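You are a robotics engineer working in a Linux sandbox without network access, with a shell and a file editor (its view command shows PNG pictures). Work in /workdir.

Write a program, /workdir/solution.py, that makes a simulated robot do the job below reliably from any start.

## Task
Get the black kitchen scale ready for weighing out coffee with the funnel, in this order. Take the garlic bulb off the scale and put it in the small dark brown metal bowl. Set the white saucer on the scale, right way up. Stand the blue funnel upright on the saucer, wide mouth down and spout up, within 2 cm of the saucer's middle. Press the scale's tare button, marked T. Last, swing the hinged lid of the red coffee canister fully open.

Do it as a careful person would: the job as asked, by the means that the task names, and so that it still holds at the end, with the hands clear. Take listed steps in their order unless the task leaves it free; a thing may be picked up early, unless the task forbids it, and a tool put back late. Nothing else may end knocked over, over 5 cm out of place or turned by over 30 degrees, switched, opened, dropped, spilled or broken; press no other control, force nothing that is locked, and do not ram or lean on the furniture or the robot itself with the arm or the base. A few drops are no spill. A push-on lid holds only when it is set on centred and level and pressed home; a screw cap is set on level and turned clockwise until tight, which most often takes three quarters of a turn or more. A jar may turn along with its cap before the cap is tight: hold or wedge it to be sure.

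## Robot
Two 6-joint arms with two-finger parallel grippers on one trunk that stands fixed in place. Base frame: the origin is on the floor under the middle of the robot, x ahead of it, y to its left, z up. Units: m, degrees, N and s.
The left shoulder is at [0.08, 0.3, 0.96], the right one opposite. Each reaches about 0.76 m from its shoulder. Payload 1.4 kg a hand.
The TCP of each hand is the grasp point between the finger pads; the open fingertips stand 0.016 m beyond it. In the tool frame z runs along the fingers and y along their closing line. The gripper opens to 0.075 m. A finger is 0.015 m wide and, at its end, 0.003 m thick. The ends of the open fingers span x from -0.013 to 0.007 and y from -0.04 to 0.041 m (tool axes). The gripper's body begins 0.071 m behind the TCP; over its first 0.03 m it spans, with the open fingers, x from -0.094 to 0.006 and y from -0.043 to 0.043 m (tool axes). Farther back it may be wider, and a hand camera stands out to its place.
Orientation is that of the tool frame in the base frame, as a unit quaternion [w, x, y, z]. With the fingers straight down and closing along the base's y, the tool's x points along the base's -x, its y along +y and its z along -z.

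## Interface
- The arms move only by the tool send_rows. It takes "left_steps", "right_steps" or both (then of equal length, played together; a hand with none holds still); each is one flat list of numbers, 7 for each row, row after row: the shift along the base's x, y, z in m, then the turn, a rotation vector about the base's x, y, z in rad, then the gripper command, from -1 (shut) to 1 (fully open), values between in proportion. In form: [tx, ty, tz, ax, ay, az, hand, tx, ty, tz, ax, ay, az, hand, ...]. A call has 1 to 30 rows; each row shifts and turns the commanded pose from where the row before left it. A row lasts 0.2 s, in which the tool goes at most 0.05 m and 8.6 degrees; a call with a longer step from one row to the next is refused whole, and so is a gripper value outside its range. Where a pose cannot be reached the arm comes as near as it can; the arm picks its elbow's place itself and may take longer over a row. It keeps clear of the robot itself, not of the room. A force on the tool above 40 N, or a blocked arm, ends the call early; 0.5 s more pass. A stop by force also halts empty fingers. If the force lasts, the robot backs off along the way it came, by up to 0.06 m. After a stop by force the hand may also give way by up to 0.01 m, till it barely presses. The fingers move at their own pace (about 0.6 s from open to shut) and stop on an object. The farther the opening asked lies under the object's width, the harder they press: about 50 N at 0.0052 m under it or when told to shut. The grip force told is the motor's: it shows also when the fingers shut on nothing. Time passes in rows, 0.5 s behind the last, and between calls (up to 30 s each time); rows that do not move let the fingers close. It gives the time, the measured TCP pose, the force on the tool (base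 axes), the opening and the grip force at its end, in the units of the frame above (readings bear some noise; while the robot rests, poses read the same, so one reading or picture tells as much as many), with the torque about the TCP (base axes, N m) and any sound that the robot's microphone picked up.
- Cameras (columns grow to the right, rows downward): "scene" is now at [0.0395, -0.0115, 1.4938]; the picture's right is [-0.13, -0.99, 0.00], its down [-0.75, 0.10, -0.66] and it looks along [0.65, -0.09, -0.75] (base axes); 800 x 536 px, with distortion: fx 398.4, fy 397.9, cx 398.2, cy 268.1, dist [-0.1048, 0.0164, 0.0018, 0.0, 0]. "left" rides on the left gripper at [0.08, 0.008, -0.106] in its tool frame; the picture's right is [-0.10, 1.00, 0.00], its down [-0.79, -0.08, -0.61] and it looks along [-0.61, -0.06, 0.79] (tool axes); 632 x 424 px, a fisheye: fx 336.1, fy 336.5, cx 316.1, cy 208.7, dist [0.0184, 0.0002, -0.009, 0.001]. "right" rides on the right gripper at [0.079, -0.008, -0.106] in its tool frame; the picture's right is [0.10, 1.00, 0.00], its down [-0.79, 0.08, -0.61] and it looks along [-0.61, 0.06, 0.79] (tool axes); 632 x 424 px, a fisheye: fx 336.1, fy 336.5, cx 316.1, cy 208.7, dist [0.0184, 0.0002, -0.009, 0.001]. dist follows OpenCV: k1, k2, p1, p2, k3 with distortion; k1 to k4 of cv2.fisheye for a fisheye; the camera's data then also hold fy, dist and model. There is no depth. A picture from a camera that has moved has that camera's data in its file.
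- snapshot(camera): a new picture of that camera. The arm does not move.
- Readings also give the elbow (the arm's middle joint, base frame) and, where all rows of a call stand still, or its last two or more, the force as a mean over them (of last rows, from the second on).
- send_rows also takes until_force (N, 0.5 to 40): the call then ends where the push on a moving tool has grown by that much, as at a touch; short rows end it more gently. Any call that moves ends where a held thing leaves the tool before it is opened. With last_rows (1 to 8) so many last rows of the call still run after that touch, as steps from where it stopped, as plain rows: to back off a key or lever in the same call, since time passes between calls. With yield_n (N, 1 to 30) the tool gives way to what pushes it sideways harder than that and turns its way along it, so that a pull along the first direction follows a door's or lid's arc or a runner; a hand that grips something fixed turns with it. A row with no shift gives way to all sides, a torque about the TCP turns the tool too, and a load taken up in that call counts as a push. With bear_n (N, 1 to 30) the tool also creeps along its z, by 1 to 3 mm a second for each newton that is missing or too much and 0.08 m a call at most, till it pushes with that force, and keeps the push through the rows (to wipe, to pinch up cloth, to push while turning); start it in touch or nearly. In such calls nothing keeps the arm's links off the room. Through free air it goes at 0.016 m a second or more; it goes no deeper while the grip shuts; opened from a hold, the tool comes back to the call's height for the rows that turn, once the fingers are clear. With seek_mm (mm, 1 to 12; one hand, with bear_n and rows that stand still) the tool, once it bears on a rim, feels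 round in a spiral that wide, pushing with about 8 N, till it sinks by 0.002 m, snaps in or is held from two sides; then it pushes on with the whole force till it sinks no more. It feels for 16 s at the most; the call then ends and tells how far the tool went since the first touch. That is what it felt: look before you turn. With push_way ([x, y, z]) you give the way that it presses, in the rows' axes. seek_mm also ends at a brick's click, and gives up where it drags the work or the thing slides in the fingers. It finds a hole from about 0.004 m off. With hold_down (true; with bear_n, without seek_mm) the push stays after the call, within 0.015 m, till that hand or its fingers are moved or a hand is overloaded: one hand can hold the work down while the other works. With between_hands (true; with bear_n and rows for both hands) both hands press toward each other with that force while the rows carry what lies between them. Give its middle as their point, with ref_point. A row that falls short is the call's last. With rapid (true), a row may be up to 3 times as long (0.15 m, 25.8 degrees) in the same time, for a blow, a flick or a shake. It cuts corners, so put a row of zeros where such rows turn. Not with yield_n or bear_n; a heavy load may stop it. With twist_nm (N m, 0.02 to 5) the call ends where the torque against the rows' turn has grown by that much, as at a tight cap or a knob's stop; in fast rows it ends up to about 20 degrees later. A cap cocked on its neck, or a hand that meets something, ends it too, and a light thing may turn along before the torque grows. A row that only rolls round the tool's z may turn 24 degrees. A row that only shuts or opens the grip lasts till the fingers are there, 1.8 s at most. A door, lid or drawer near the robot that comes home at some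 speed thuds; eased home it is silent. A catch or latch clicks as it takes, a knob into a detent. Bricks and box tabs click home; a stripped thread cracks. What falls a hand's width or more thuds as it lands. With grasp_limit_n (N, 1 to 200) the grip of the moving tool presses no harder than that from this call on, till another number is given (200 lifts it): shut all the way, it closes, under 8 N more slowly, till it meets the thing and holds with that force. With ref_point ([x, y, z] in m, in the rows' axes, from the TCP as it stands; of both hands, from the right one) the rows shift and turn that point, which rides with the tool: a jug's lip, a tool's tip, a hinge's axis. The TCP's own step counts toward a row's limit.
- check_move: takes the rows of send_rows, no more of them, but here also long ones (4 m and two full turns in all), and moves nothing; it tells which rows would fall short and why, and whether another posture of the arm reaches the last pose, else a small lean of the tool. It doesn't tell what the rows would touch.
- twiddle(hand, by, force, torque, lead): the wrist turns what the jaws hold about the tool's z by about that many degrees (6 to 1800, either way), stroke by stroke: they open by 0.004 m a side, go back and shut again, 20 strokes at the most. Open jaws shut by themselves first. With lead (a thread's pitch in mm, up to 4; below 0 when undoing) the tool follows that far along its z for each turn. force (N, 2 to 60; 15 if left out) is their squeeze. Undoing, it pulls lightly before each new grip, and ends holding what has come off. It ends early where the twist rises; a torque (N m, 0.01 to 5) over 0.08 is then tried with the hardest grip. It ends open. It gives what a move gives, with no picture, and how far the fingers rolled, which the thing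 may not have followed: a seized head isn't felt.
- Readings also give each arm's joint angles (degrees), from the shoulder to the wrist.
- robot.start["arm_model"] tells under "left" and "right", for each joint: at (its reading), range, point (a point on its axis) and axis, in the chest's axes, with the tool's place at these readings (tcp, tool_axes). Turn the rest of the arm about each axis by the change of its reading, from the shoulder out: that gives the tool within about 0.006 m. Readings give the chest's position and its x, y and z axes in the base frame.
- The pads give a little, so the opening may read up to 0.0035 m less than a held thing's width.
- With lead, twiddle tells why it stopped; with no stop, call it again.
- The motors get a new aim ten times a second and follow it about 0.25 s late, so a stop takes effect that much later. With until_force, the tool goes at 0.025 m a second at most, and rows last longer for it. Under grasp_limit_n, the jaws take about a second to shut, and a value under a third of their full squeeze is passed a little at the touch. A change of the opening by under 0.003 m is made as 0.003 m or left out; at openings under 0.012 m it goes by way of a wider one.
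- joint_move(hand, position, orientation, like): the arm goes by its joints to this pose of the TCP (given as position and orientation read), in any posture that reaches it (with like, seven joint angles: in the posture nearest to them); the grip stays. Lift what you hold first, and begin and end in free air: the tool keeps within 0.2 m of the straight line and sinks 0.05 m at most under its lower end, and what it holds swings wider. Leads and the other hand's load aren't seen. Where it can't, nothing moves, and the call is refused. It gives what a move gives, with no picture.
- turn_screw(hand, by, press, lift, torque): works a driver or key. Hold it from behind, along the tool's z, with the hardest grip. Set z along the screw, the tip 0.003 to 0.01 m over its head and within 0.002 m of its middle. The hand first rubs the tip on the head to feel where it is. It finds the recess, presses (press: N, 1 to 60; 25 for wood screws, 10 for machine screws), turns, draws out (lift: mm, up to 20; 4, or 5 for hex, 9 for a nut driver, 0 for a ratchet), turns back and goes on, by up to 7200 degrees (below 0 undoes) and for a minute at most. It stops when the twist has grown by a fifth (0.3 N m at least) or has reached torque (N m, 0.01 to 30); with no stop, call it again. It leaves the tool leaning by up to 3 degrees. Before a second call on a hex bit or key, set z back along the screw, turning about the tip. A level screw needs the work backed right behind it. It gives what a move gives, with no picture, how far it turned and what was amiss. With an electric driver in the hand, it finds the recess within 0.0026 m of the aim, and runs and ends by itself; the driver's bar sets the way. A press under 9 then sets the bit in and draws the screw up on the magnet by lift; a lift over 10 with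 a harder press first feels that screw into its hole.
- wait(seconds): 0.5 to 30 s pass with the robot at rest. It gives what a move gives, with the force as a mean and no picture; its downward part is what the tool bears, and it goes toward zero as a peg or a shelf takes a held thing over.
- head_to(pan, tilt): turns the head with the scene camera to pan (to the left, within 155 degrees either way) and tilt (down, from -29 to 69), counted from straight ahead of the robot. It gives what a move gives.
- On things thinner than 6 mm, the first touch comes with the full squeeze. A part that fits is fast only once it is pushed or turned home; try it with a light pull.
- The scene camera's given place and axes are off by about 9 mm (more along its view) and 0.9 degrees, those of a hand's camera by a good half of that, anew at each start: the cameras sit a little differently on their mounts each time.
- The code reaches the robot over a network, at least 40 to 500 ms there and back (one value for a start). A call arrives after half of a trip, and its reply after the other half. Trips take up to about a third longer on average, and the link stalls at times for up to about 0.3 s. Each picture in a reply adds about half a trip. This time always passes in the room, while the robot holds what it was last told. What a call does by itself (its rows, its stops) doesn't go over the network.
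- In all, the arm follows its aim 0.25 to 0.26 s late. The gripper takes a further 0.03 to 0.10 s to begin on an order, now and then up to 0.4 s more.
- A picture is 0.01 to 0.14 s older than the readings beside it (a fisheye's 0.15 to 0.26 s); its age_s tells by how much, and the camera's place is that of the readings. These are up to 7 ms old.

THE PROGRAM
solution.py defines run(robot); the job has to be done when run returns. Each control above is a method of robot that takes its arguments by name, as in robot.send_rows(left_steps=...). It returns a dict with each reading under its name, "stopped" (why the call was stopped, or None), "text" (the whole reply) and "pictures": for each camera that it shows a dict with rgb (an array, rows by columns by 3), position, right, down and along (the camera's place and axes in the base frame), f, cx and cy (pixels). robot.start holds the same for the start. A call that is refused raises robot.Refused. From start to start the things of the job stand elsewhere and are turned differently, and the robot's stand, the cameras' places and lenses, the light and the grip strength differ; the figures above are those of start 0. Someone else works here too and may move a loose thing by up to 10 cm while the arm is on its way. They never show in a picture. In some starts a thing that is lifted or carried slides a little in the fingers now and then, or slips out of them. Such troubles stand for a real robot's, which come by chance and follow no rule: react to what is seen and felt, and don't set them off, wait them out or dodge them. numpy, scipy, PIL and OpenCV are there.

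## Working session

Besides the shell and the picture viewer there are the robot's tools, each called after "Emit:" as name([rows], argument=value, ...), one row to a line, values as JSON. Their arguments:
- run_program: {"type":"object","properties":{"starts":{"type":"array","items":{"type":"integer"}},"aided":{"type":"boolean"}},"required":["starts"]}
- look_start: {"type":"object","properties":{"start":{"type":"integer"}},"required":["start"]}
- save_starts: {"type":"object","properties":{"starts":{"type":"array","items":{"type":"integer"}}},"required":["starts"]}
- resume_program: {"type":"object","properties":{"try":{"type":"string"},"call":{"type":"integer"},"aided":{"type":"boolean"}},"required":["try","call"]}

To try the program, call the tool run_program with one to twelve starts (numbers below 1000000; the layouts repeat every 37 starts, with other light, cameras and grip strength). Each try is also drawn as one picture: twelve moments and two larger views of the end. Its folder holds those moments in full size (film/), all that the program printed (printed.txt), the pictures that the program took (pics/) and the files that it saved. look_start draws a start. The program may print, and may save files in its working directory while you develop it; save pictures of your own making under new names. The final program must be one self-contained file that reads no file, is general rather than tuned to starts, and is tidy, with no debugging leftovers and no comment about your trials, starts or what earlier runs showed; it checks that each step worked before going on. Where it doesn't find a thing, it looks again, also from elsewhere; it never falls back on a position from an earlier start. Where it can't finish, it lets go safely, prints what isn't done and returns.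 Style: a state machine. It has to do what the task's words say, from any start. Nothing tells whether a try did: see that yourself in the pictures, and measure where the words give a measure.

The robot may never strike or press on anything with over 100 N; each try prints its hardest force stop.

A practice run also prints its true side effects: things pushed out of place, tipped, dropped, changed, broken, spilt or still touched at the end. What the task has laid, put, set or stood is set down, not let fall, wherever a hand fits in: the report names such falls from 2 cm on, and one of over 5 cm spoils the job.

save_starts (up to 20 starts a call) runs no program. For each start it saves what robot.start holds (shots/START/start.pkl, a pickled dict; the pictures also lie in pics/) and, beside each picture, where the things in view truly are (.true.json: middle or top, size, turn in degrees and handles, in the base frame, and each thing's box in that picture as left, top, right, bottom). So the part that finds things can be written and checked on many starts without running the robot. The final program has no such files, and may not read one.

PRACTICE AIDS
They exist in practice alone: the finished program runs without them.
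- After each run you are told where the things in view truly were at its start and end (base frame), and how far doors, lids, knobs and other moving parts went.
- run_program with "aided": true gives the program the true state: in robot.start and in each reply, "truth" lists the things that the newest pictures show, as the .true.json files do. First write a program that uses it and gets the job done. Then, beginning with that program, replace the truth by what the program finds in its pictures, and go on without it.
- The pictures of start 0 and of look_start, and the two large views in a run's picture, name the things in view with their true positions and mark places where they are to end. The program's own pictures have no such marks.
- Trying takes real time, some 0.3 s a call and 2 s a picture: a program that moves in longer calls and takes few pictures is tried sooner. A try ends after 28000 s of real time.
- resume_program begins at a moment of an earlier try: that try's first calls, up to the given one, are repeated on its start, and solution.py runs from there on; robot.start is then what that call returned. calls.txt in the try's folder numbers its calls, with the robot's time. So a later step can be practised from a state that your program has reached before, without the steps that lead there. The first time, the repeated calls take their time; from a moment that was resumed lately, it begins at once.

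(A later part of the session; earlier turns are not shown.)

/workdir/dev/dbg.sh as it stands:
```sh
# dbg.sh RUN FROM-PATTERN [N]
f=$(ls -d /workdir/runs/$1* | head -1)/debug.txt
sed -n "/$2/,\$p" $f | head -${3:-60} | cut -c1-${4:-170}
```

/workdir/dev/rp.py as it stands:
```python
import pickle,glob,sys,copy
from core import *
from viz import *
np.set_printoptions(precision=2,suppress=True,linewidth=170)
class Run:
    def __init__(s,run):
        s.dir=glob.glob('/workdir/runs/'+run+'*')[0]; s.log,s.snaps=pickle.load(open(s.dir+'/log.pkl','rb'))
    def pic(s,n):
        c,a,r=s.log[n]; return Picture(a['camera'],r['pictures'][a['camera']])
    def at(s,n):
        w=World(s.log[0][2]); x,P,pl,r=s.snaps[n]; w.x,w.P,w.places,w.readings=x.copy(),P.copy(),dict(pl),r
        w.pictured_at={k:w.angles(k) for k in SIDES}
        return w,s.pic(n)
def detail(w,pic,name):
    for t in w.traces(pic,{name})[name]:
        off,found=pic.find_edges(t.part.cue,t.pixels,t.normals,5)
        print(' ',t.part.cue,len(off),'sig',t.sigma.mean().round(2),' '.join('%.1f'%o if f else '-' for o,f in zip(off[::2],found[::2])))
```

```bash
cd /workdir && sh dev/dbg.sh 027_start28 "funnel on" 40 | head -80; wc -l src/*.py
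```

```text
== the funnel on the saucer gib True zero False
 #109 look right  can+ sca+ sau+(2 1 -1) fun+(2 0 -0) bow+(2 -3 1) 
 #110 t157 r -> (525 -217 1051) h11 t45 r0 via1 err [-4. -2.  0.] 0.5deg lead [4. 2. 0.] w50.0
 #112 look right  can+ sca+(0 0 0) sau+(2 1 -1) fun+(2 0 -0) lid+0/-0 
 #113 t160 r -> (543 -214 1033) h11 t45 r0  err [ 0. -0.  1.] 0.5deg lead [ 4.  2. -1.] w50.0
 #115 look right  can+ sca+(0 0 0) sau+(2 1 -1) fun+(2 0 -0) lid+0/-0 
 #116 t164 r -> (560 -211 1016) h11 t45 r1  err [-1. -0. -2.] 0.1deg lead [5. 2. 0.] w50.0
 #117 t165 r -> (560 -211 1016) h11 t45 r1  err [4. 1. 2.] 0.5deg lead [ 1.  1. -2.] w50.0
 #118 t166 r -> (560 -211 1016) h11 t45 r1  err [ 1.  0. -2.] 0.3deg lead [0. 1. 0.] w50.0
 #119 t167 r -> (560 -211 1016) h11 t45 r1  err [ 1.  0. -3.] 0.3deg lead [-0.  1.  3.] w50.0
 #121 look right  can+ sca+(0 0 0) sau+(2 1 -1) fun+(3 0 -0) lid+0/-0 
 #122 t170 r -> (577 -208 998) h11 t45 r1  err [-5. -1.  3.] 0.5deg lead [5. 1. 1.] w50.0
 #123 t171 r -> (577 -208 998) h11 t45 r1  err [2. 0. 2.] 0.8deg lead [ 3.  1. -2.] w50.0
 #124 t172 r -> (577 -208 998) h11 t45 r1  err [ 1. -0.  2.] 0.5deg lead [ 1.  1. -4.] w50.0
 #125 t173 r -> (577 -208 998) h11 t45 r1  err [ 0. -0.  1.] 0.2deg lead [ 1.  1. -5.] w50.0
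 #127 look right  can+ sau+(2 1 -1) fun+(3 0 -0) lid+0/-0 
 #128 t176 r -> (577 -208 998) h11 t45 r1  err [ 0.  1. -0.] 0.1deg lead [ 1.  0. -4.] w50.0
 #129 grip 0.0749 0.1 0.0169 14.9
 #131 look right  can+ sau+(2 1 -1) fun+(4 -0 -1) lid+0/-0 
 #132 t183 r -> (578 -207 1027) h11 t45 r0  err [-1. -0. -4.] 0.4deg lead [2. 1. 1.] w15.5
 #134 look right  can+ sca+(0 0 0) sau+(2 1 -1) fun+(-1 -2 3)L2/0 lid+0/-0 
Setback: the funnel cannot be set down.
 #135 t186 r -> (578 -207 1027) h11 t45 r0 via1 err [-1.  0.  0.] 0.4deg lead [3. 1. 1.] w15.5
 #138 look scene  can+ sca+(0 0 0) sau+(2 1 -1) fun+(2 -0 1) bow+(2 -3 1) lid+0/-0 
 #139 look right  can+ sca+(0 0 0) sau+(2 1 -1) fun+(5 0 -0)L2/0 lid+0/-0 
Setback: the funnel cannot be set down.
 #140 t192 r -> (578 -207 1027) h11 t45 r0 via1 err [ 0.  0. -0.] 0.2deg lead [3. 1. 1.] w15.5
 #143 look scene  can+ sca+(0 0 0) sau+(2 1 -1) fun+(4 0 -0) bow+(2 -3 1) lid+0/-0 
 #144 look right  can+ sca+(0 0 0) sau+(2 1 -1) fun+(5 1 -0)L3/0 lid+0/-0 
Setback: the funnel cannot be set down.
 #145 t198 r -> (578 -207 1027) h11 t45 r0 via1 err [-0.  0. -0.] 0.1deg lead [3. 0. 1.] w15.5
 #148 look scene  can+ sca+(0 0 0) sau+(2 1 -1) fun+(4 0 -0)L2/0 bow+(2 -3 1) lid+0/-0 
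 #149 look right  can+ sca+(0 0 0) sau+(2 1 -1) fun+(5 1 -0)L3/0 lid+0/-0 
Setback: the funnel cannot be set down.
 #150 t204 r -> (578 -207 1027) h11 t45 r0 via1 err [-0.  0. -0.] 0.1deg lead [ 3. -0.  2.] w15.5
 #153 look scene  can+ sca+(0 0 0) sau+(2 1 -1) fun+(4 1 -0)L2/0 bow+(2 -3 1) lid+0/-0 
 #154 look right  can+ sca+(0 0 0) sau+(2 1 -1) fun+(5 1 -0)L2/0 lid+0/-0 
Setback: the funnel cannot be set down.
 #155 t210 r -> (578 -207 1027) h11 t45 r0 via1 err [1. 1. 1.] 0.4deg lead [ 2. -1.  1.] w15.5
 #158 look scene  can+ sca+(0 0 0) sau+(2 1 -1) fun+(5 -0 0)L2/1 bow+(2 -3 1) lid+0/-0 
  276 src/p1_geometry.py
  163 src/p2_camera.py
  390 src/p3_world.py
  179 src/p4_motion.py
  595 src/p5_job.py
 1603 total
```

```bash
cd /workdir && cat src/p5_job.py
```

```text
# ---------------------------------------------------------------- planning

SWINGS = np.array([0, 10, -10, 20, -20, 32, -32, 45, -45, 60, -60, 75, -75]) * DEG


def garlic_grasp(R):
    return Pose(0.015 * UP - R @ [0.0, 0.0, 0.007], R)


def funnel_grasp(R):
    return Pose(0.099 * UP - R @ [-0.003, 0.0, 0.002], R)


def saucer_grasp(R):
    """One finger over the saucer's rim and one under it."""
    lower_tip = R @ [0.0, -np.sign(R[2, 1]) * (GRIPS["saucer"].opening / 2 + 0.003), 0.016]
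    return Pose(-0.054 * level(R[:, 2]) + 0.0035 * UP - lower_tip, R)


def canister_grasp(R):
    """The canister is as wide as the hand opens: the fingertips go just to its middle."""
    return Pose(0.046 * UP - R @ UPPER_TIP, R)


def tab_grasp(R, angle=0.0):
    """The lid's tab pinched by its sides, in the canister's axes."""
    tab = HINGE + turn([0, angle, 0]) @ [-0.087, 0.0, 0.0]
    return Pose(tab - 0.005 * UP - R @ UPPER_TIP, R)


class Grip(collections.namedtuple("Grip", "sides grasp tilts rolls slope opening widths force")):
    """How a thing is taken. `widths` bound the opening of a hand that holds it."""

    def back(self, R):
        """The direction from which the hand comes, and in which it backs off."""
        return unit(-R[:, 2] * [1, 1, self.slope])


GRIPS = {
    "garlic": Grip(("right", "left"), garlic_grasp, (25, 30, 35, 40, 44, 47, 50, 53, 56, 17, 9), (0,), 1,
                   opening=FULL_OPENING, widths=(0.025, 0.06), force=14),
    "saucer": Grip(("left", "right"), saucer_grasp, (58, 53, 48), (90, -90), 0.6,
                   opening=0.03, widths=(0.001, 0.012), force=40),
    "funnel": Grip(("right", "left"), funnel_grasp, (45, 50, 55, 60, 65, 70, 75, 82, 89), (0,), 1,
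                   opening=0.05, widths=(0.008, 0.022), force=14),
    "canister": Grip(SIDES, canister_grasp, (63, 67, 58), (0,), 0.22,
                     opening=FULL_OPENING, widths=(0.07, 0.08), force=40),
    "lid": Grip(("left",), tab_grasp, (46, 52, 58), (0,), 1,
                opening=0.046, widths=(0.018, 0.028), force=50),
}
# The headings, counted from the tab's line, at which the canister seats between the fingers.
CANISTER_HEADINGS = {"left": 22.5 * DEG, "right": 112.5 * DEG}

# Where each thing is set down. Garlic that only the left arm reaches is first drawn nearer.
Errand = collections.namedtuple("Errand", "name support spot hover")
ERRANDS = {
    "garlic": [Errand("garlic", "bowl", 0.014 * UP, 0.065 * UP),
               Errand("garlic", "scale", PAN + [-0.035, -0.04, 0.001], 0.02 * UP)],
    "saucer": [Errand("saucer", "scale", PAN - 0.001 * UP, 0.02 * UP)],
    "funnel": [Errand("funnel", "saucer", SAUCER_WELL * UP, 0.02 * UP)],
}


def needed(plan, complaint):
    if plan is None:
        raise Setback(complaint)
    return plan


class Planner:
    """Chooses hands and attitudes that are in reach and keep clear of the things."""

    def __init__(self, world, arms):
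        self.world, self.arms = world, arms

    @staticmethod
    def attitudes(arm, point, tilts, rolls=(0,)):
        """Tool attitudes for working at a point, the most comfortable first."""
        ranks = itertools.product(range(len(SWINGS)), range(len(tilts)), range(len(rolls)))
        for i, j, k in sorted(ranks, key=lambda rank: np.dot(rank, [1.1, 1, 0.5])):
            roll = rolls[k] * DEG
            yield attitude(arm.heading_to(point, roll) + SWINGS[i], tilts[j] * DEG, roll)

    def target(self, errand):
        return self.world.pose(errand.support)(errand.spot)

    def setting(self, errand, held, R):
        """The tool's pose at which the thing, held as given, just rests on its target."""
        thing, part = Pose(R=R) @ held, SHAPES[errand.name][0]
        middle = thing(part.middle) if errand.name == "garlic" else thing.p
        return Pose(self.target(errand) - np.r_[middle[:2], thing(part.points)[:, 2].min()], R)

    def setting_attitude(self, arm, errand, held, R, opening, leeway):
        """An attitude for setting down, as level as can be, what is held so; or None."""
        target, spare = self.target(errand), [errand.name]
        if errand.support == "bowl":
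            options = self.attitudes(arm, target, (22, 27, 32, 37))
            spare.append("bowl")
        else:
            righting = np.cross((R @ held.R)[:, 2], UP)
            levelled = [turn(share * righting) @ R for share in (1, 0.6, 0.3, 0)]
            options = (turn((arm.heading_to(target, roll_of(S)) + swing - heading_of(S)) * UP) @ S
                       for S in levelled for swing in SWINGS)
        for option in options:
            pose = self.setting(errand, held, option)
            if arm.fits([pose, pose.shifted(errand.hover)], opening, spare, 0.003 * leeway, leeway):
                return option
        return None

    def errand(self, name):
        """An errand for a thing, the arm that does it and its grasp of the thing; or None."""
        grip, thing = GRIPS[name], self.world.pose(name)
        for leeway, errand, side in itertools.product((1, 0.3), ERRANDS[name], grip.sides):
            arm = self.arms[side]
            if errand.support == "bowl" and apart(self.target(errand), arm.chain.points[0]) > 0.63:
                continue
            for R in self.attitudes(arm, thing.p, grip.tilts, grip.rolls):
                grasp = grip.grasp(R)
                pose = thing @ grasp
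                poses = [pose, pose.shifted(0.03 * UP), pose.shifted(0.07 * grip.back(R))]
                if arm.fits(poses, grip.opening, [name], leeway=leeway) and self.setting_attitude(
                        arm, errand, grasp.inverse(), R, 0.015, leeway) is not None:
                    return errand, arm, grasp
        return None

    def canister_hold(self, side, name, *places, leeway=0.3):
        """A grasp of the canister, or of its lid, that works at all these places; or None."""
        grip = GRIPS[name]
        heading = CANISTER_HEADINGS[side] if name == "canister" else 0.0
        for tilt in grip.tilts:
            grasp = grip.grasp(attitude(heading, tilt * DEG))
            ways = [[pose, pose.shifted(0.07 * grip.back(pose.R))]
                    for pose in (place @ grasp for place in places)]
            if all(self.arms[side].fits(way, grip.opening, ["canister"], 0.005 + 0.003 * leeway,
                                        leeway) for way in ways):
                return grasp
        return None

    def both_reach(self, place, leeway=0.3):
        return all(self.canister_hold(side, name, place, leeway=leeway)
                   for side, name in (("right", "canister"), ("left", "lid")))

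    def meeting_place(self):
        """A place beside the scale where both hands can work on the canister; or None."""
        scale, now = self.world.pose("scale"), self.world.pose("canister")
        for x, yaw in itertools.product((-0.09, -0.105, -0.12), (-50, -60, -40)):
            place = Pose(scale([x, 0.16, 0.0]), turn(yaw * DEG * UP))
            if self.both_reach(place, 1) and self.canister_hold("left", "canister", now, place):
                return place
        return None


# ---------------------------------------------------------------- looking

class Watch:
    """Makes all calls to the robot, keeps the readings and looks for the things."""

    VIEWS = (("scene", 0, 50), ("scene", 22, 48), ("scene", -22, 48), ("left",), ("right",))

    def __init__(self, robot, world):
        self.robot, self.world = robot, world
        self.at_rest, self.doubted = True, {}
        self.garlic_in_bowl, self.display_is_zero = False, None

    def call(self, control, **arguments):
        try:
            reply = getattr(self.robot, control)(**arguments)
        except self.robot.Refused as refusal:
            raise Setback(f"{control} was refused: {refusal}") from refusal
        self.world.readings = {**self.world.readings, **reply}
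        self.at_rest = control in ("wait", "snapshot")
        return reply

    def picture(self, camera):
        if not self.at_rest:
            self.call("wait", seconds=0.5)
        return Picture(camera, self.call("snapshot", camera=camera)["pictures"][camera])

    def study(self, picture):
        """Learn from a picture, and find the lid anew if it is not at its angle. The scene
        camera cannot tell a shut lid from one that is ajar."""
        verdict = self.world.observe(picture)
        if verdict.get("canister") and verdict.get("lid") is False and (
                picture.camera in SIDES or self.world.lid_angle() > 60 * DEG):
            verdict["lid"] = self.world.search_lid(picture)
        return verdict

    def look(self, camera):
        return self.study(self.picture(camera))

    def confirm(self, camera, name):
        """Look again, and give up the move if a thing has gone from its place. Where the same
        place was doubted before and the thing was then found there, it counts as in place."""
        picture = self.picture(camera)
        first = self.study(picture)[name]
        if first is False:
            self.world.loosen(name, spread([0.004, 0.004, 0], 0))
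            first = self.world.observe(picture, {name})[name] is True
        second = first or self.look("scene")[name]
        place = self.world.pose(name).p
        again = np.linalg.norm(place - self.doubted.get(name, np.inf)) < 0.008
        if not second and False in (first, second) and not again:
            self.doubted[name] = place
            raise Setback(f"the {name} is not where it was")

    def follow(self, side, name):
        """Find a held thing between the fingers, where it may have slid."""
        picture = self.picture(side)
        for shift, degrees in ((0.002, 3), (0.006, 8), (0.012, 15)):
            self.world.loosen(name, spread(shift, 0 if name == "garlic" else degrees))
            if self.world.observe(picture)[name] is not False:
                return
        self.look("scene")

    def look_into_bowl(self, picture):
        """The bowl is dark inside, so the garlic shows in it as a pale patch."""
        colours = self.world.colours(picture, "bowl", BOWL_MOUTH)
        if colours is not None:
            red, green, blue = colours.T
            if np.mean((green > 80) & (blue > 0.75 * red)) > 0.035:
                self.garlic_in_bowl = True
                self.world.drop("garlic")

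    def read_display(self, picture):
        """Its text is centred, so blank ends mean a weight of one digit."""
        colours = self.world.colours(picture, "scale", DISPLAY_LINE)
        if colours is not None:
            line = colours[:, 1].reshape(4, -1).mean(0)
            self.display_is_zero = min(*line[:3], *line[-3:]) > 0.8 * colours[:, 1].max()

    def survey(self, held):
        """Find all things but the held one, in view after view. Gives those not found."""
        world, self.display_is_zero = self.world, None
        wanted = [name for name in THINGS if name != held]
        lost = {name for name in wanted if name not in world.places}
        for camera, *head in self.VIEWS:
            if head:
                self.call("head_to", pan=head[0], tilt=head[1])
            picture = self.picture(camera)
            verdict = self.study(picture)
            lost |= {name for name in wanted if verdict.get(name) is False}
            for name in list(wanted):
                if name == "garlic" and not verdict.get(name) and "bowl" not in wanted:
                    self.look_into_bowl(picture)
                if (verdict.get(name) or name == "garlic" and self.garlic_in_bowl
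                        or name in lost and world.search(picture, name)):
                    wanted.remove(name)
            if "canister" in world.places and "lid" not in world.places:
                world.put_lid(0.0, 0)
            if "scale" not in wanted and head and self.display_is_zero is None:
                self.read_display(picture)
            if not wanted and verdict.get("lid") is not False:
                break
        return [name for name in wanted if name in lost]


# ---------------------------------------------------------------- the job

class Job:
    """The state machine. Each state is a method that returns the next state.

    survey -> the first step that is not done -> survey ... -> finish
    A setback in any state leads through recover back to survey.
    """

    TRIES_PER_STEP, SETBACKS = 8, 20

    def __init__(self, robot):
        self.world = World(robot.start)
        self.watch = Watch(robot, self.world)
        self.arms = {side: Arm(side, self.world, self.watch.call) for side in SIDES}
        self.planner = Planner(self.world, self.arms)
        self.steps = [
            ("the garlic in the bowl", lambda: self.watch.garlic_in_bowl,
             functools.partial(self.pick, "garlic")),
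            ("the saucer on the scale", lambda: self.rests("saucer", 0.02, 5),
             functools.partial(self.pick, "saucer")),
            ("the funnel on the saucer", self.funnel_stands,
             functools.partial(self.pick, "funnel")),
            ("the scale tared", self.tared, self.tare),
            ("the lid's catch undone", self.unlatched, self.unlatch),
            ("the canister back in its place", self.canister_at_home, self.return_canister),
            ("the lid fully open", self.lid_open, self.swing_lid),
        ]
        self.undone, self.tries = self.steps, collections.Counter()
        self.errand = self.carrier = self.taken_at = self.canister_home = None
        self.clicked = False

    def run(self):
        state, setbacks = self.survey, 0
        while state:
            try:
                state = state()
            except Setback as setback:
                print(f"Setback: {setback}.")
                setbacks += 1
                state = self.recover if setbacks <= self.SETBACKS else self.finish

    # ---- what holds

    def holds(self, arm, name):
        low, high = GRIPS[name].widths
        return arm.opening == 0 and low < self.world.opening(arm.side) < high

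    def rests(self, name, within, degrees):
        pose, target = self.world.pose(name), self.planner.target(ERRANDS[name][0])
        return apart(pose.p, target) < within and pose.lean() < degrees * DEG

    def funnel_stands(self):
        """Judged more strictly just after it is set down than from the taring on."""
        return self.rests("funnel", 0.013, 10) if self.clicked else self.rests("funnel", 0.009, 7)

    def tared(self):
        return self.clicked and self.watch.display_is_zero in (True, None)

    def unlatched(self):
        return self.world.lid_angle() > 14 * DEG

    def lid_open(self):
        return self.world.lid_angle() > LID_OPEN - 4 * DEG

    def canister_at_home(self):
        now = self.world.pose("canister")
        step = now.step_to(self.canister_home or now)
        return np.linalg.norm(step[:3]) < 0.025 and np.linalg.norm(step[3:]) < 15 * DEG

    # ---- parts of steps

    def reach(self, arm, name, goal, back, opening, stops=(0.075, 0.05, 0.025, 0, 0)):
        """Come up to `goal()`, a pose at a thing, with a look and a correction at each stop."""
        self.watch.look(arm.side)
        arm.opening = opening
        arm.travel(goal().shifted(stops[0] * back))
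        for distance in stops[1:]:
            self.watch.confirm(arm.side, name)
            arm.way_out = (stops[0] - distance) * back
            arm.settle(goal().shifted(distance * back))

    def close_on(self, arm, name, force=None):
        arm.grip(0, force or GRIPS[name].force)
        if not self.holds(arm, name):
            raise Setback(f"the {arm.side} hand has missed the {name}")

    def let_go(self, arm, name):
        """Open the hand where the thing has come to rest, and back off."""
        world, grip, R = self.world, GRIPS[name], arm.tool.R
        rest = Pose(world.pose(name).p)
        rest.p[2] = world.ground(name, rest.p).max()
        arm.grip(world.opening(arm.side) + 0.012)
        world.put(name, rest, spread([0.005, 0.005, 0.002], [2, 2, 0]))
        self.carrier = None
        if name == "garlic":
            arm.way_out = 0.07 * UP
        else:
            arm.opening, arm.way_out = grip.opening, 0.06 * grip.back(R)
            arm.glide(rest @ grip.grasp(R), pace=0.004, relax=True)
        arm.withdraw()

    def clasp_canister(self, arm, *later_places):
        """Slide the open fingers on until the canister gives way, then close, gently first."""
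        world = self.world
        grasp = needed(self.planner.canister_hold(arm.side, "canister", world.pose("canister"),
                                                  *later_places),
                       f"the {arm.side} arm cannot take the canister")

        def goal():
            return world.pose("canister") @ grasp

        back = GRIPS["canister"].back(goal().R)
        world.loosen("canister", spread([0.002, 0.002, 0], [0, 0, 3]))
        self.reach(arm, "canister", goal, back, FULL_OPENING, (0.08, 0.06, 0.022, 0.021))
        self.canister_home = self.canister_home or world.pose("canister").shifted(0)
        arm.way_out = 0.075 * back
        arm.glide(goal().shifted(-0.004 * level(back)), pace=0.003)
        world.loosen("canister", spread([0.008, 0.008, 0], [0, 0, 5]))
        self.close_on(arm, "canister", force=6)
        self.close_on(arm, "canister")
        self.watch.look(arm.side)

    def release_canister(self, arm):
        world = self.world
        if world.held_by(arm.side):
            self.watch.follow(arm.side, "canister")
            now = world.pose("canister")
            rest = Pose([*now.p[:2], COUNTER], turn(now.yaw() * UP))
            world.put("canister", rest, spread([0.004, 0.004, 0.001], [0.3, 0.3, 3]))
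            if self.holds(arm, "canister"):
                arm.settle(rest.shifted(-0.001 * UP) @ now.inverse() @ arm.tool, pace=0.005)
        arm.grip(FULL_OPENING)
        arm.withdraw(0.075 * GRIPS["canister"].back(arm.tool.R))
        world.loosen("canister", spread([0.008, 0.008, 0], [0, 0, 5]))
        self.watch.look(arm.side)

    def carry_canister(self, place):
        world, arm = self.world, self.arms["left"]
        self.clasp_canister(arm, place)
        world.put("canister", arm.tool.inverse() @ world.pose("canister"), spread(0.002, 2), "left")

        def over_place(height):
            return place.shifted(height * UP) @ world.pose("canister").inverse() @ arm.tool

        arm.travel(over_place(0.008), pace=0.012, margin=0.006)
        self.watch.follow(arm.side, "canister")
        if self.holds(arm, "canister"):
            arm.settle(over_place(0.003), tolerance=0.003, pace=0.006)
        self.release_canister(arm)

    def pull_apart(self, lifter, holder):
        """Lift the tab and press the canister down, harder step by step, till the lid comes."""
        pinch, hold = lifter.tool, holder.tool
        for _ in range(16):
            for _ in range(3):
                if holder.lead()[2] > -lifter.lead()[2] - 0.025:
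                    holder.glide(hold.shifted(-0.012 * UP), pace=0.005)
            lifter.glide(Pose([*pinch.p[:2], lifter.tool.p[2] + 0.01], pinch.R), pace=0.004)
            if (lifter.tool.p - pinch.p - holder.tool.p + hold.p)[2] > 0.026:
                return
        raise Setback("the lid's catch does not give")

    # ---- the states

    def survey(self):
        for arm in self.arms.values():
            if arm is self.carrier:
                arm.travel(self.taken_at, pace=0.02)
            else:
                arm.park()
        missing = self.watch.survey(self.errand.name if self.carrier else None)
        if missing:
            raise Setback("not found: " + ", ".join(missing))
        if self.carrier:
            return self.set_down
        self.undone = list(itertools.dropwhile(lambda step: step[1](), self.steps))
        if not self.undone:
            return self.finish
        words, _, state = self.undone[0]
        self.tries[words] += 1
        return state if self.tries[words] <= self.TRIES_PER_STEP else self.finish

    def pick(self, name):
        world, grip = self.world, GRIPS[name]
        self.errand, arm, grasp = needed(self.planner.errand(name), f"no arm can take the {name}")
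        self.clicked = False
        self.reach(arm, name, lambda: world.pose(name) @ grasp, grip.back(grasp.R), grip.opening)
        held = arm.tool.inverse() @ world.pose(name)
        self.close_on(arm, name)
        world.put(name, held, spread(0.003, 0 if name == "garlic" else 4), arm.side)
        self.carrier, self.taken_at = arm, arm.tool.shifted(0.03 * UP)
        self.watch.follow(arm.side, name)
        arm.glide(self.taken_at, pace=0.01)
        return self.set_down

    def set_down(self):
        world, planner, arm, errand = self.world, self.planner, self.carrier, self.errand
        name = errand.name

        def setting():
            self.watch.follow(arm.side, name)
            if not self.holds(arm, name):
                raise Setback(f"the {name} has slipped out")
            held = arm.tool.inverse() @ world.pose(name)
            R = planner.setting_attitude(arm, errand, held, arm.tool.R,
                                         world.opening(arm.side) + 0.012, leeway=0)
            return planner.setting(errand, held, needed(R, f"the {name} cannot be set down"))

        arm.travel(setting().shifted(errand.hover), pace=0.02)
        self.watch.confirm(arm.side, errand.support)
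        arm.settle(setting().shifted(errand.hover / 2))
        arm.settle(setting(), pace=0.006)
        self.let_go(arm, name)
        picture = self.watch.picture(arm.side)
        if errand.support == "bowl":
            self.watch.look_into_bowl(picture)
        world.observe(picture)
        return self.survey

    def tare(self):
        world, arm = self.world, self.arms["right"]

        def on_button(R):
            return Pose(world.pose("scale")(TARE) - R @ LOWER_TIP, R)

        options = self.planner.attitudes(arm, world.pose("scale")(TARE), (25, 30, 35, 40, 45))
        R = needed(next((R for R in options if arm.fits(
            [on_button(R).shifted(z * UP) for z in (0.004, 0.04)], 0)), None),
            "the tare button is out of reach")
        self.reach(arm, "scale", lambda: on_button(R), UP, 0, (0.05, 0.015, 0.003))
        pressed = on_button(R).shifted(-0.007 * UP)
        self.clicked = False
        for push in range(12):
            self.clicked |= "click" in str(arm.glide(pressed, pace=0.004).get("heard"))
            if self.clicked and push >= 3:
                break
        arm.withdraw()
        return self.survey

    def unlatch(self):
        """The catch is stronger than the canister is heavy, so one hand holds the canister down
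        while the other lifts the tab. First the canister is brought to where both reach it."""
        world, left, right = self.world, self.arms["left"], self.arms["right"]
        now, grip = world.pose("canister"), GRIPS["lid"]
        if not self.planner.both_reach(now):
            self.carry_canister(needed(self.planner.meeting_place(),
                                       "there is no place where both hands reach the canister"))
            return self.survey
        R = self.planner.canister_hold("left", "lid", now).R

        def at_tab(angle=None):
            return world.pose("canister") @ tab_grasp(R, angle or world.lid_angle())

        self.clasp_canister(right)
        self.reach(left, "canister", at_tab, grip.back(at_tab().R), grip.opening)
        self.close_on(left, "lid")
        self.pull_apart(left, right)
        left.glide(at_tab(32 * DEG), pace=0.01, relax=True)
        right.ease()
        left.settle(at_tab(32 * DEG), tolerance=0.005)
        left.grip(grip.opening)
        left.withdraw()
        world.put_lid(24 * DEG, 5)
        self.watch.look("left")
        self.release_canister(right)
        return self.survey

    def return_canister(self):
        self.carry_canister(self.canister_home)
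        return self.survey

    def swing_lid(self):
        """Closed fingers go under the lid and push it round its hinge to the stop."""
        world, arm = self.world, self.arms["left"]
        start, end = min(world.lid_angle(), 90 * DEG) - 4 * DEG, LID_OPEN + 5 * DEG

        def under_lid(R, angle):
            point = HINGE + turn([0, angle, 0]) @ [-0.068, 0.0, -0.006]
            return Pose(world.pose("canister")(point) - R @ FINGERTIP, R)

        options = self.planner.attitudes(arm, world.pose("lid").p, (85, 80, 75, 70), (90, -90))
        R = needed(next((R for R in options if arm.fits(
            [under_lid(R, start).shifted(-0.09 * level(R[:, 2])), under_lid(R, start),
             under_lid(R, end)], 0, ["canister"])), None),
            "the lid is out of reach")
        back = -level(R[:, 2])
        self.reach(arm, "canister", lambda: under_lid(R, start), back, 0, (0.09, 0.045, 0))
        for angle in np.linspace(start, end, int((end - start) / (10 * DEG)) + 2)[1:]:
            arm.glide(under_lid(R, angle), pace=0.006)
        arm.withdraw()
        world.put_lid(LID_OPEN, 5)
        self.watch.look(arm.side)
        return self.survey

    def recover(self):
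        """Free the hands, but keep what is still held well."""
        world = self.world
        for arm in self.arms.values():
            name = world.held_by(arm.side)
            if name == "canister":
                self.release_canister(arm)
            elif name and self.holds(arm, name):
                continue
            elif name:
                foot = world.pose(name).p
                foot[2] = world.ground(name, foot).mean()
                world.put(name, Pose(foot), spread([0.02, 0.02, 0.005], [5, 5, 0]))
                self.carrier, arm.way_out = None, 0.06 * GRIPS[name].back(arm.tool.R)
            arm.ease()
            if arm.opening == 0 and world.opening(arm.side) > 0.001:
                arm.grip(world.opening(arm.side) + 0.02)
            arm.withdraw()
        return self.survey

    def finish(self):
        """End with empty hands, clear of everything, and tell what is left undone."""
        if self.undone:
            with contextlib.suppress(Setback):
                if self.carrier:
                    self.carrier.travel(self.taken_at, pace=0.02)
                    self.carrier.settle(self.taken_at.shifted(-0.03 * UP), pace=0.006)
                    self.let_go(self.carrier, self.errand.name)
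            with contextlib.suppress(Setback):
                self.recover()
                if self.canister_home and not self.canister_at_home():
                    self.return_canister()
            for action in (self.recover, *(arm.park for arm in self.arms.values())):
                with contextlib.suppress(Setback):
                    action()
            print("Not done: " + "; ".join(words for words, _, _ in self.undone) + ".")
        else:
            print("The scale is ready and the canister is open.")


def run(robot):
    Job(robot).run()
```

```bash
cd /workdir && cat src/p4_motion.py && cat dev/t24.py dev/devjob.py
```

```text
# ---------------------------------------------------------------- moving

class Setback(Exception):
    """Something did not go as planned; the state machine looks again and goes on from there."""


def between(start, goal, shift, angle):
    """Poses from `start` to `goal`, each at most this shift and angle from the one before."""
    step = start.step_to(goal)
    n = int(max(np.linalg.norm(step[:3]) / shift, np.linalg.norm(step[3:]) / angle)) + 1
    return [start.stepped(step * k / n) for k in range(1, n + 1)]


class Arm:
    """Plans and makes one arm's moves. All poses are true poses of the tool."""

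    def __init__(self, side, world, call):
        self.side, self.world, self.call = side, world, call
        self.chain = world.chains[side]
        self.opening = min(world.opening(side), FULL_OPENING)
        self.commanded = world.told_tool(side)
        self.way_out = None

    @property
    def tool(self):
        return self.world.tool(self.side)

    def heading_to(self, point, roll=0.0):
        """The heading at which the wrist is straight when the tool is at this point."""
        x, y = (point - self.chain.points[0])[:2]
        offset = np.linalg.norm(np.cross(self.chain.tool.p - self.chain.points[5],
                                         self.chain.axes[5]))
        return np.arctan2(y, x) - np.arcsin(np.clip(offset * np.sin(roll) / np.hypot(x, y), -1, 1))

    def posture(self, pose, near, leeway):
        """Joint angles for a pose, or None. With `leeway` 1 they leave room for corrections."""
        if near is None:
            x, y = (pose.p - self.chain.points[0])[:2]
            roll = np.arctan2(-pose.R[2, 1], -pose.R[2, 0]) if pose.R[2, 2] > -0.99 else 0.0
            near = np.array([-np.arctan2(y, x), 0.3, 1.9, 0.0, np.pi / 2, roll])
        _, angles, miss = self.world.command_for(self.side, pose, near)
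        _, _, elbow, pitch, yaw, _ = angles / DEG
        easy = (10 + 19 * leeway < elbow < 172 - 9 * leeway and abs(pitch) < 88 - 6 * leeway
                and abs(yaw - 90) < 75 - 20 * leeway)
        return angles if miss < 0.001 and easy else None

    def clearance(self, poses, opening, spare=(), near=None, leeway=0):
        """How far the arm and what it holds keep off the counter and the things at each of the
        poses. None if one of them is out of reach."""
        world, held = self.world, self.world.held_by(self.side)
        bodies = [(parts, pose) for _, parts, pose in world.hand(self.side, opening)]
        if held and held not in spare:
            bodies.append((SHAPES[held], self.tool.inverse() @ world.pose(held)))
        skin = np.vstack([pose(part.skin) for parts, pose in bodies for part in parts
                          if isinstance(part, Solid)])
        obstacles = [(SHAPES[name], world.pose(name)) for name in world.places
                     if WHOLE.get(name, name) not in (held, *spare)]
        gaps = []
        for pose in poses:
            near = self.posture(pose, near, leeway)
            if near is None:
                return None
            forearm = self.chain.frames(near)[2](self.chain.links[2].skin)
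            points = np.vstack([pose(skin), forearm])
            gaps.append(min([points[:, 2].min() - COUNTER]
                            + [part.gap(place.local(points)) for parts, place in obstacles
                               for part in parts if isinstance(part, Solid)]))
        return np.array(gaps)

    def fits(self, poses, opening, spare=(), margin=0.002, leeway=1):
        gaps = self.clearance(poses, opening, spare, leeway=leeway)
        return gaps is not None and gaps.min() > margin

    def route(self, goal, margin):
        """The shortest of some detours to a pose that keeps clear of everything."""
        start = self.tool
        back = [unit((self.chain.points[0] - pose.p) * [1, 1, 0]) for pose in (start, goal)]
        middle = start.stepped(start.step_to(goal) / 2)
        across = unit(np.cross(goal.p - start.p, UP))
        ways = []
        for up in (0.0, 0.02, 0.04, 0.07, 0.11, 0.16):
            ways += [[middle.shifted(up * UP + aside * across)]
                     for aside in (0.0, 0.03, -0.03, 0.06, -0.06)]
            ways += [[start.shifted(up * UP + away * back[0]),
                      goal.shifted(up * UP + away * back[1])] for away in (0.0, 0.05, 0.1)]

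        def cost(way):
            corners = np.array([pose.p for pose in (start, *way, goal)])
            return np.linalg.norm(np.diff(corners, axis=0), axis=1).sum() + corners[:, 2].max()

        best, best_way = -np.inf, None
        for way in sorted(ways, key=cost):
            corners = [start, *way, goal]
            poses = [pose for a, b in zip(corners, corners[1:])
                     for pose in between(a, b, 0.025, 10 * DEG)]
            gaps = self.clearance(poses, self.opening, near=self.world.angles(self.side))
            if gaps is None:
                continue
            to_end = np.array([min(np.linalg.norm(pose.p - end.p) for end in (start, goal))
                               for pose in poses])
            spare = (gaps - np.minimum(margin, 0.25 * to_end)).min()
            if spare > 0:
                return corners[1:]
            if spare > best:
                best, best_way = spare, corners[1:]
        if best < -0.7 * margin:
            raise Setback(f"the {self.side} arm has no free way")
        return best_way

    def send(self, steps, **options):
        """Play steps of the commanded pose, with the opening last asked for."""
        grip = 2 * self.opening / FULL_OPENING - 1
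        for first in range(0, len(steps), 30):
            rows = steps[first:first + 30]
            flat = [float(number) for step in rows for number in (*step, grip)]
            reply = self.call("send_rows", **{self.side + "_steps": flat}, **options)
            if reply["stopped"]:
                self.commanded = self.world.told_tool(self.side)
                raise Setback(f"the {self.side} arm was stopped: {reply['stopped']}")
            for step in rows:
                self.commanded = self.commanded.stepped(step)
        return reply

    def glide(self, *goals, pace=0.03, relax=False):
        """Go through poses in straight lines. The command keeps its lead over the soft arm,
        which makes up for friction and load; with `relax` it gives that lead up."""
        at = self.commanded if relax else self.world.told_tool(self.side)
        angles, steps = self.world.angles(self.side), []
        for goal in goals:
            told, angles, _ = self.world.command_for(self.side, goal, angles)
            for pose in between(at, told, pace, 7 * DEG):
                steps.append(at.step_to(pose))
                at = pose
        return self.send(steps + [np.zeros(6)])

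    def lead(self):
        return self.commanded.p - self.world.told_tool(self.side).p

    def miss(self, goal):
        step = self.tool.step_to(goal)
        return max(np.linalg.norm(step[:3]), 0.06 * np.linalg.norm(step[3:]))

    def settle(self, goal, tolerance=0.0017, pace=0.01):
        """Go to a pose and correct what the joints' friction leaves over."""
        for _ in range(4):
            if self.miss(goal) < tolerance or np.linalg.norm(self.lead()) > 0.025:
                break
            self.glide(goal, pace=pace)

    def travel(self, goal, pace=0.03, margin=0.015):
        self.glide(*self.route(goal, margin), pace=pace, relax=not self.world.held_by(self.side))

    def ease(self):
        """Stop pushing."""
        if np.linalg.norm(self.lead()) > 0.012:
            self.glide(self.tool, pace=0.01, relax=True)

    def withdraw(self, shift=None):
        """Back out of where the fingers have reached in."""
        shift, self.way_out = self.way_out if shift is None else shift, None
        if shift is not None:
            self.glide(self.tool.shifted(shift), pace=0.01, relax=True)

    def grip(self, opening, force=200):
        self.opening = float(np.clip(opening, 0, FULL_OPENING))
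        self.send([np.zeros(6)] * 2, grasp_limit_n=force)

    def park(self):
        foot = self.chain.points[0]
        rest = Pose([foot[0] + 0.17, foot[1], COUNTER + 0.15], attitude(0, 22 * DEG))
        tool = self.tool
        if tool.p[2] < COUNTER:
            self.glide(Pose([*tool.p[:2] - [0.01, 0], COUNTER + 0.09], tool.R), rest)
        elif self.miss(rest) > 0.03:
            self.travel(rest)
        if self.opening < FULL_OPENING:
            self.grip(FULL_OPENING)
from rp import *
from devjob import desc
def world(run,n):
    R=Run(run); m=max(k for k in R.snaps if k<=n); w,pic=R.at(m); arms={s:Arm(s,w,None) for s in SIDES}
    return w,arms,Planner(w,arms)
if __name__=='__main__':
  w,arms,P=world('023_start7',333); arm=arms['left']; arm.opening=0
  def under_lid(R, angle):
    point = HINGE + turn([0, angle, 0]) @ [-0.068, 0.0, -0.006]
    return Pose(w.pose("canister")(point) - R @ FINGERTIP, R)
  for R in list(P.attitudes(arm, w.pose("lid").p, (85, 80, 75, 70), (90, -90)))[:12]:
    p=under_lid(R,18*DEG); q=p.shifted(-.09*level(R[:,2]))
    print(desc(p),arm.clearance([p,under_lid(R,110*DEG)],0,['canister']),arm.clearance([q],0))
import core, pickle, time, traceback, sys, numpy as np
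from core import *
from viz import overlay
np.set_printoptions(precision=1,suppress=True,linewidth=190)
N={'canister':'coffee canister','funnel':'funnel','scale':'kitchen scale','saucer':'saucer','bowl':'copper bowl','garlic':'garlic'}
KEEP=('errand','taken_at','canister_home','clicked')
def desc(p):
    z=p.R[:,2]; return '(%.0f %.0f %.0f)'%tuple(p.p*1000)+' h%.0f t%.0f r%.0f'%(np.arctan2(z[1],z[0])/DEG,np.arccos(-z[2])/DEG,np.arctan2(p.R[2,1],-p.R[2,0])/DEG)
class DevJob(Job):
    def __init__(s,robot):
        s.n=0; s.log=[('start',{},robot.start)]; s.truth={}; s.snaps={}; s.states={}; super().__init__(robot)
        w=s.world; ob=w.observe
        def observe(pic,names=None):
            v=ob(pic,names)
            if names is None: s.report(pic,v)
            return v
        w.observe=observe
        for fn in ('search','search_lid'):
            def wrap(fn=fn,f=getattr(w,fn)):
                def g(pic,*a):
                    t=time.process_time(); r=f(pic,*a); print(' #%d'%s.n,fn,*a,r,'%.1fs'%(time.process_time()-t),s.tell(a[0] if a else 'lid',r) if r else ''); s.snap(); return r
                setattr(w,fn,g)
            wrap()
        def named(words,f):
            def g(): print('==',words,'gib',s.watch.garlic_in_bowl,'zero',s.watch.display_is_zero); return f()
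            return g
        s.steps=[(a,b,named(a,c)) for a,b,c in s.steps]
        call=s.watch.call
        def devcall(control,**a):
            s.n+=1; r=call(control,**a); s.log.append((control,a,r))
            if r.get('truth'):
                t=r['truth']; t=t['things'] if isinstance(t,dict) else t
                s.truth={o['name']:o for o in t}
            if r['stopped']: print(' #%d STOPPED'%s.n,r['stopped'])
            if 'grasp_limit_n' in a: print(' #%d grip'%s.n,*[r[k] for k in r if 'grip' in k])
            if r.get('heard'): print(' #%d heard'%s.n,r['heard'])
            return r
        s.watch.call=devcall
        for a in s.arms.values():
            a.call=devcall
            def wrap(a=a,g=a.glide):
                def glide(*goals,**k):
                    try: return g(*goals,**k)
                    finally:
                        e=a.tool.step_to(goals[-1]); r=w.readings
                        print(' #%d t%.0f %s ->'%(s.n,r['clock'],a.side[0]),desc(goals[-1]),'via%d'%(len(goals)-1) if len(goals)>1 else '','err',(-e[:3]*1000).round(0),'%.1fdeg'%(np.linalg.norm(e[3:])/DEG),'lead',(a.lead()*1000).round(0),'w%.1f'%(1000*w.opening(a.side)))
                a.glide=glide
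            wrap()
    def tell(s,n,v):
        w=s.world; p=w.pose(n); out=' %s%s'%(n[:3],{True:'+',False:'X',None:'?'}[v])
        if n=='lid':
            t=s.truth.get('coffee canister lid')
            return out+'%.0f'%(w.lid_angle()/DEG)+('/%.0f'%t['now'] if t else '')
        t=s.truth.get(N[n])
        if t and v is not None:
            c=np.array(t['centre'][:2])
            if n=='funnel': c=c-0.01*np.array([np.cos(t['yaw']*DEG),np.sin(t['yaw']*DEG)])
            d=(p.p-np.r_[c,t['foot_top_z'][0]]-s.gauge())*1000; out+='(%.0f %.0f %.0f)'%tuple(d)
            if p.lean()>1.5*DEG or t['tilt']>1: out+='L%.0f/%.0f'%(p.lean()/DEG,t['tilt'])
            if n=='canister': out+='y%.0f/%.0f'%(p.yaw()/DEG,t['yaw']+90)
        return out
    def snap(s):
        w=s.world
        s.snaps[s.n]=(w.x.copy(),w.P.copy(),dict(w.places),{k:x for k,x in w.readings.items() if k not in('pictures','truth')})
        s.states[s.n]={k:getattr(s,k,None) for k in KEEP}; s.states[s.n].update(gib=s.watch.garlic_in_bowl,side=s.carrier and s.carrier.side)
    def report(s,pic,v):
        w=s.world
        print(' #%d look %s'%(s.n,pic.camera),''.join(s.tell(n,v.get(n)) for n in w.places if v.get(n) is not None),''.join('F' if x else 'x' for k,x in v.items() if 'finger' in k))
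        overlay(w,pic,'o%03d.png'%s.n); s.snap()
    def gauge(s):
        if 'kitchen scale' in s.truth: s.sc=s.truth['kitchen scale']['centre']
        if 'scale' not in s.world.places or not hasattr(s,'sc'): return 0
        return (s.world.pose('scale').p-s.sc)*[1,1,0]
    def save(s):
        pickle.dump((s.log,s.snaps),open('log.pkl','wb')); pickle.dump(s.states,open('states.pkl','wb'))
def resumed(robot,run,n):
    import glob,os
    d=glob.glob('/workdir/runs/'+run+'*')[0]
    log,snaps=pickle.load(open(d+'/log.pkl','rb'))
    class Rb:
        start=log[0][2]
        def __getattr__(s,k): return getattr(robot,k)
    j=DevJob(Rb()); w=j.world; m=max(k for k in snaps if k<=n)
    x,P,pl,r=snaps[m]; w.x,w.P,w.places=x.copy(),P.copy(),dict(pl)
    for c,a,r in log[1:n+1]: w.readings={**w.readings,**r}
    j.n=n; j.log=log[:n+1]; j.snaps={k:v for k,v in snaps.items() if k<=n}
    if os.path.exists(d+'/states.pkl'):
        j.states={k:v for k,v in pickle.load(open(d+'/states.pkl','rb')).items() if k<=n}
        for k,v in j.states[m].items(): setattr(j,k,v)
        j.watch.garlic_in_bowl=j.gib; j.carrier=j.arms.get(j.side)
    for a in j.arms.values(): a.commanded=w.told_tool(a.side); a.opening=min(w.opening(a.side),.075)
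    return j
def play(make):
    sys.stdout=open('debug.txt','w'); j=make()
    try: j.run()
    except Exception: traceback.print_exc(file=sys.stdout)
    print('END',j.n,w_clock(j)); j.save(); sys.stdout.flush()
def w_clock(j): return j.world.readings['clock']
def can(j):
    c=j.truth.get('coffee canister',{}); l=j.truth.get('coffee canister lid',{})
    return 'can',c.get('centre'),c.get('yaw'),c.get('tilt'),'lid',l.get('now')
```

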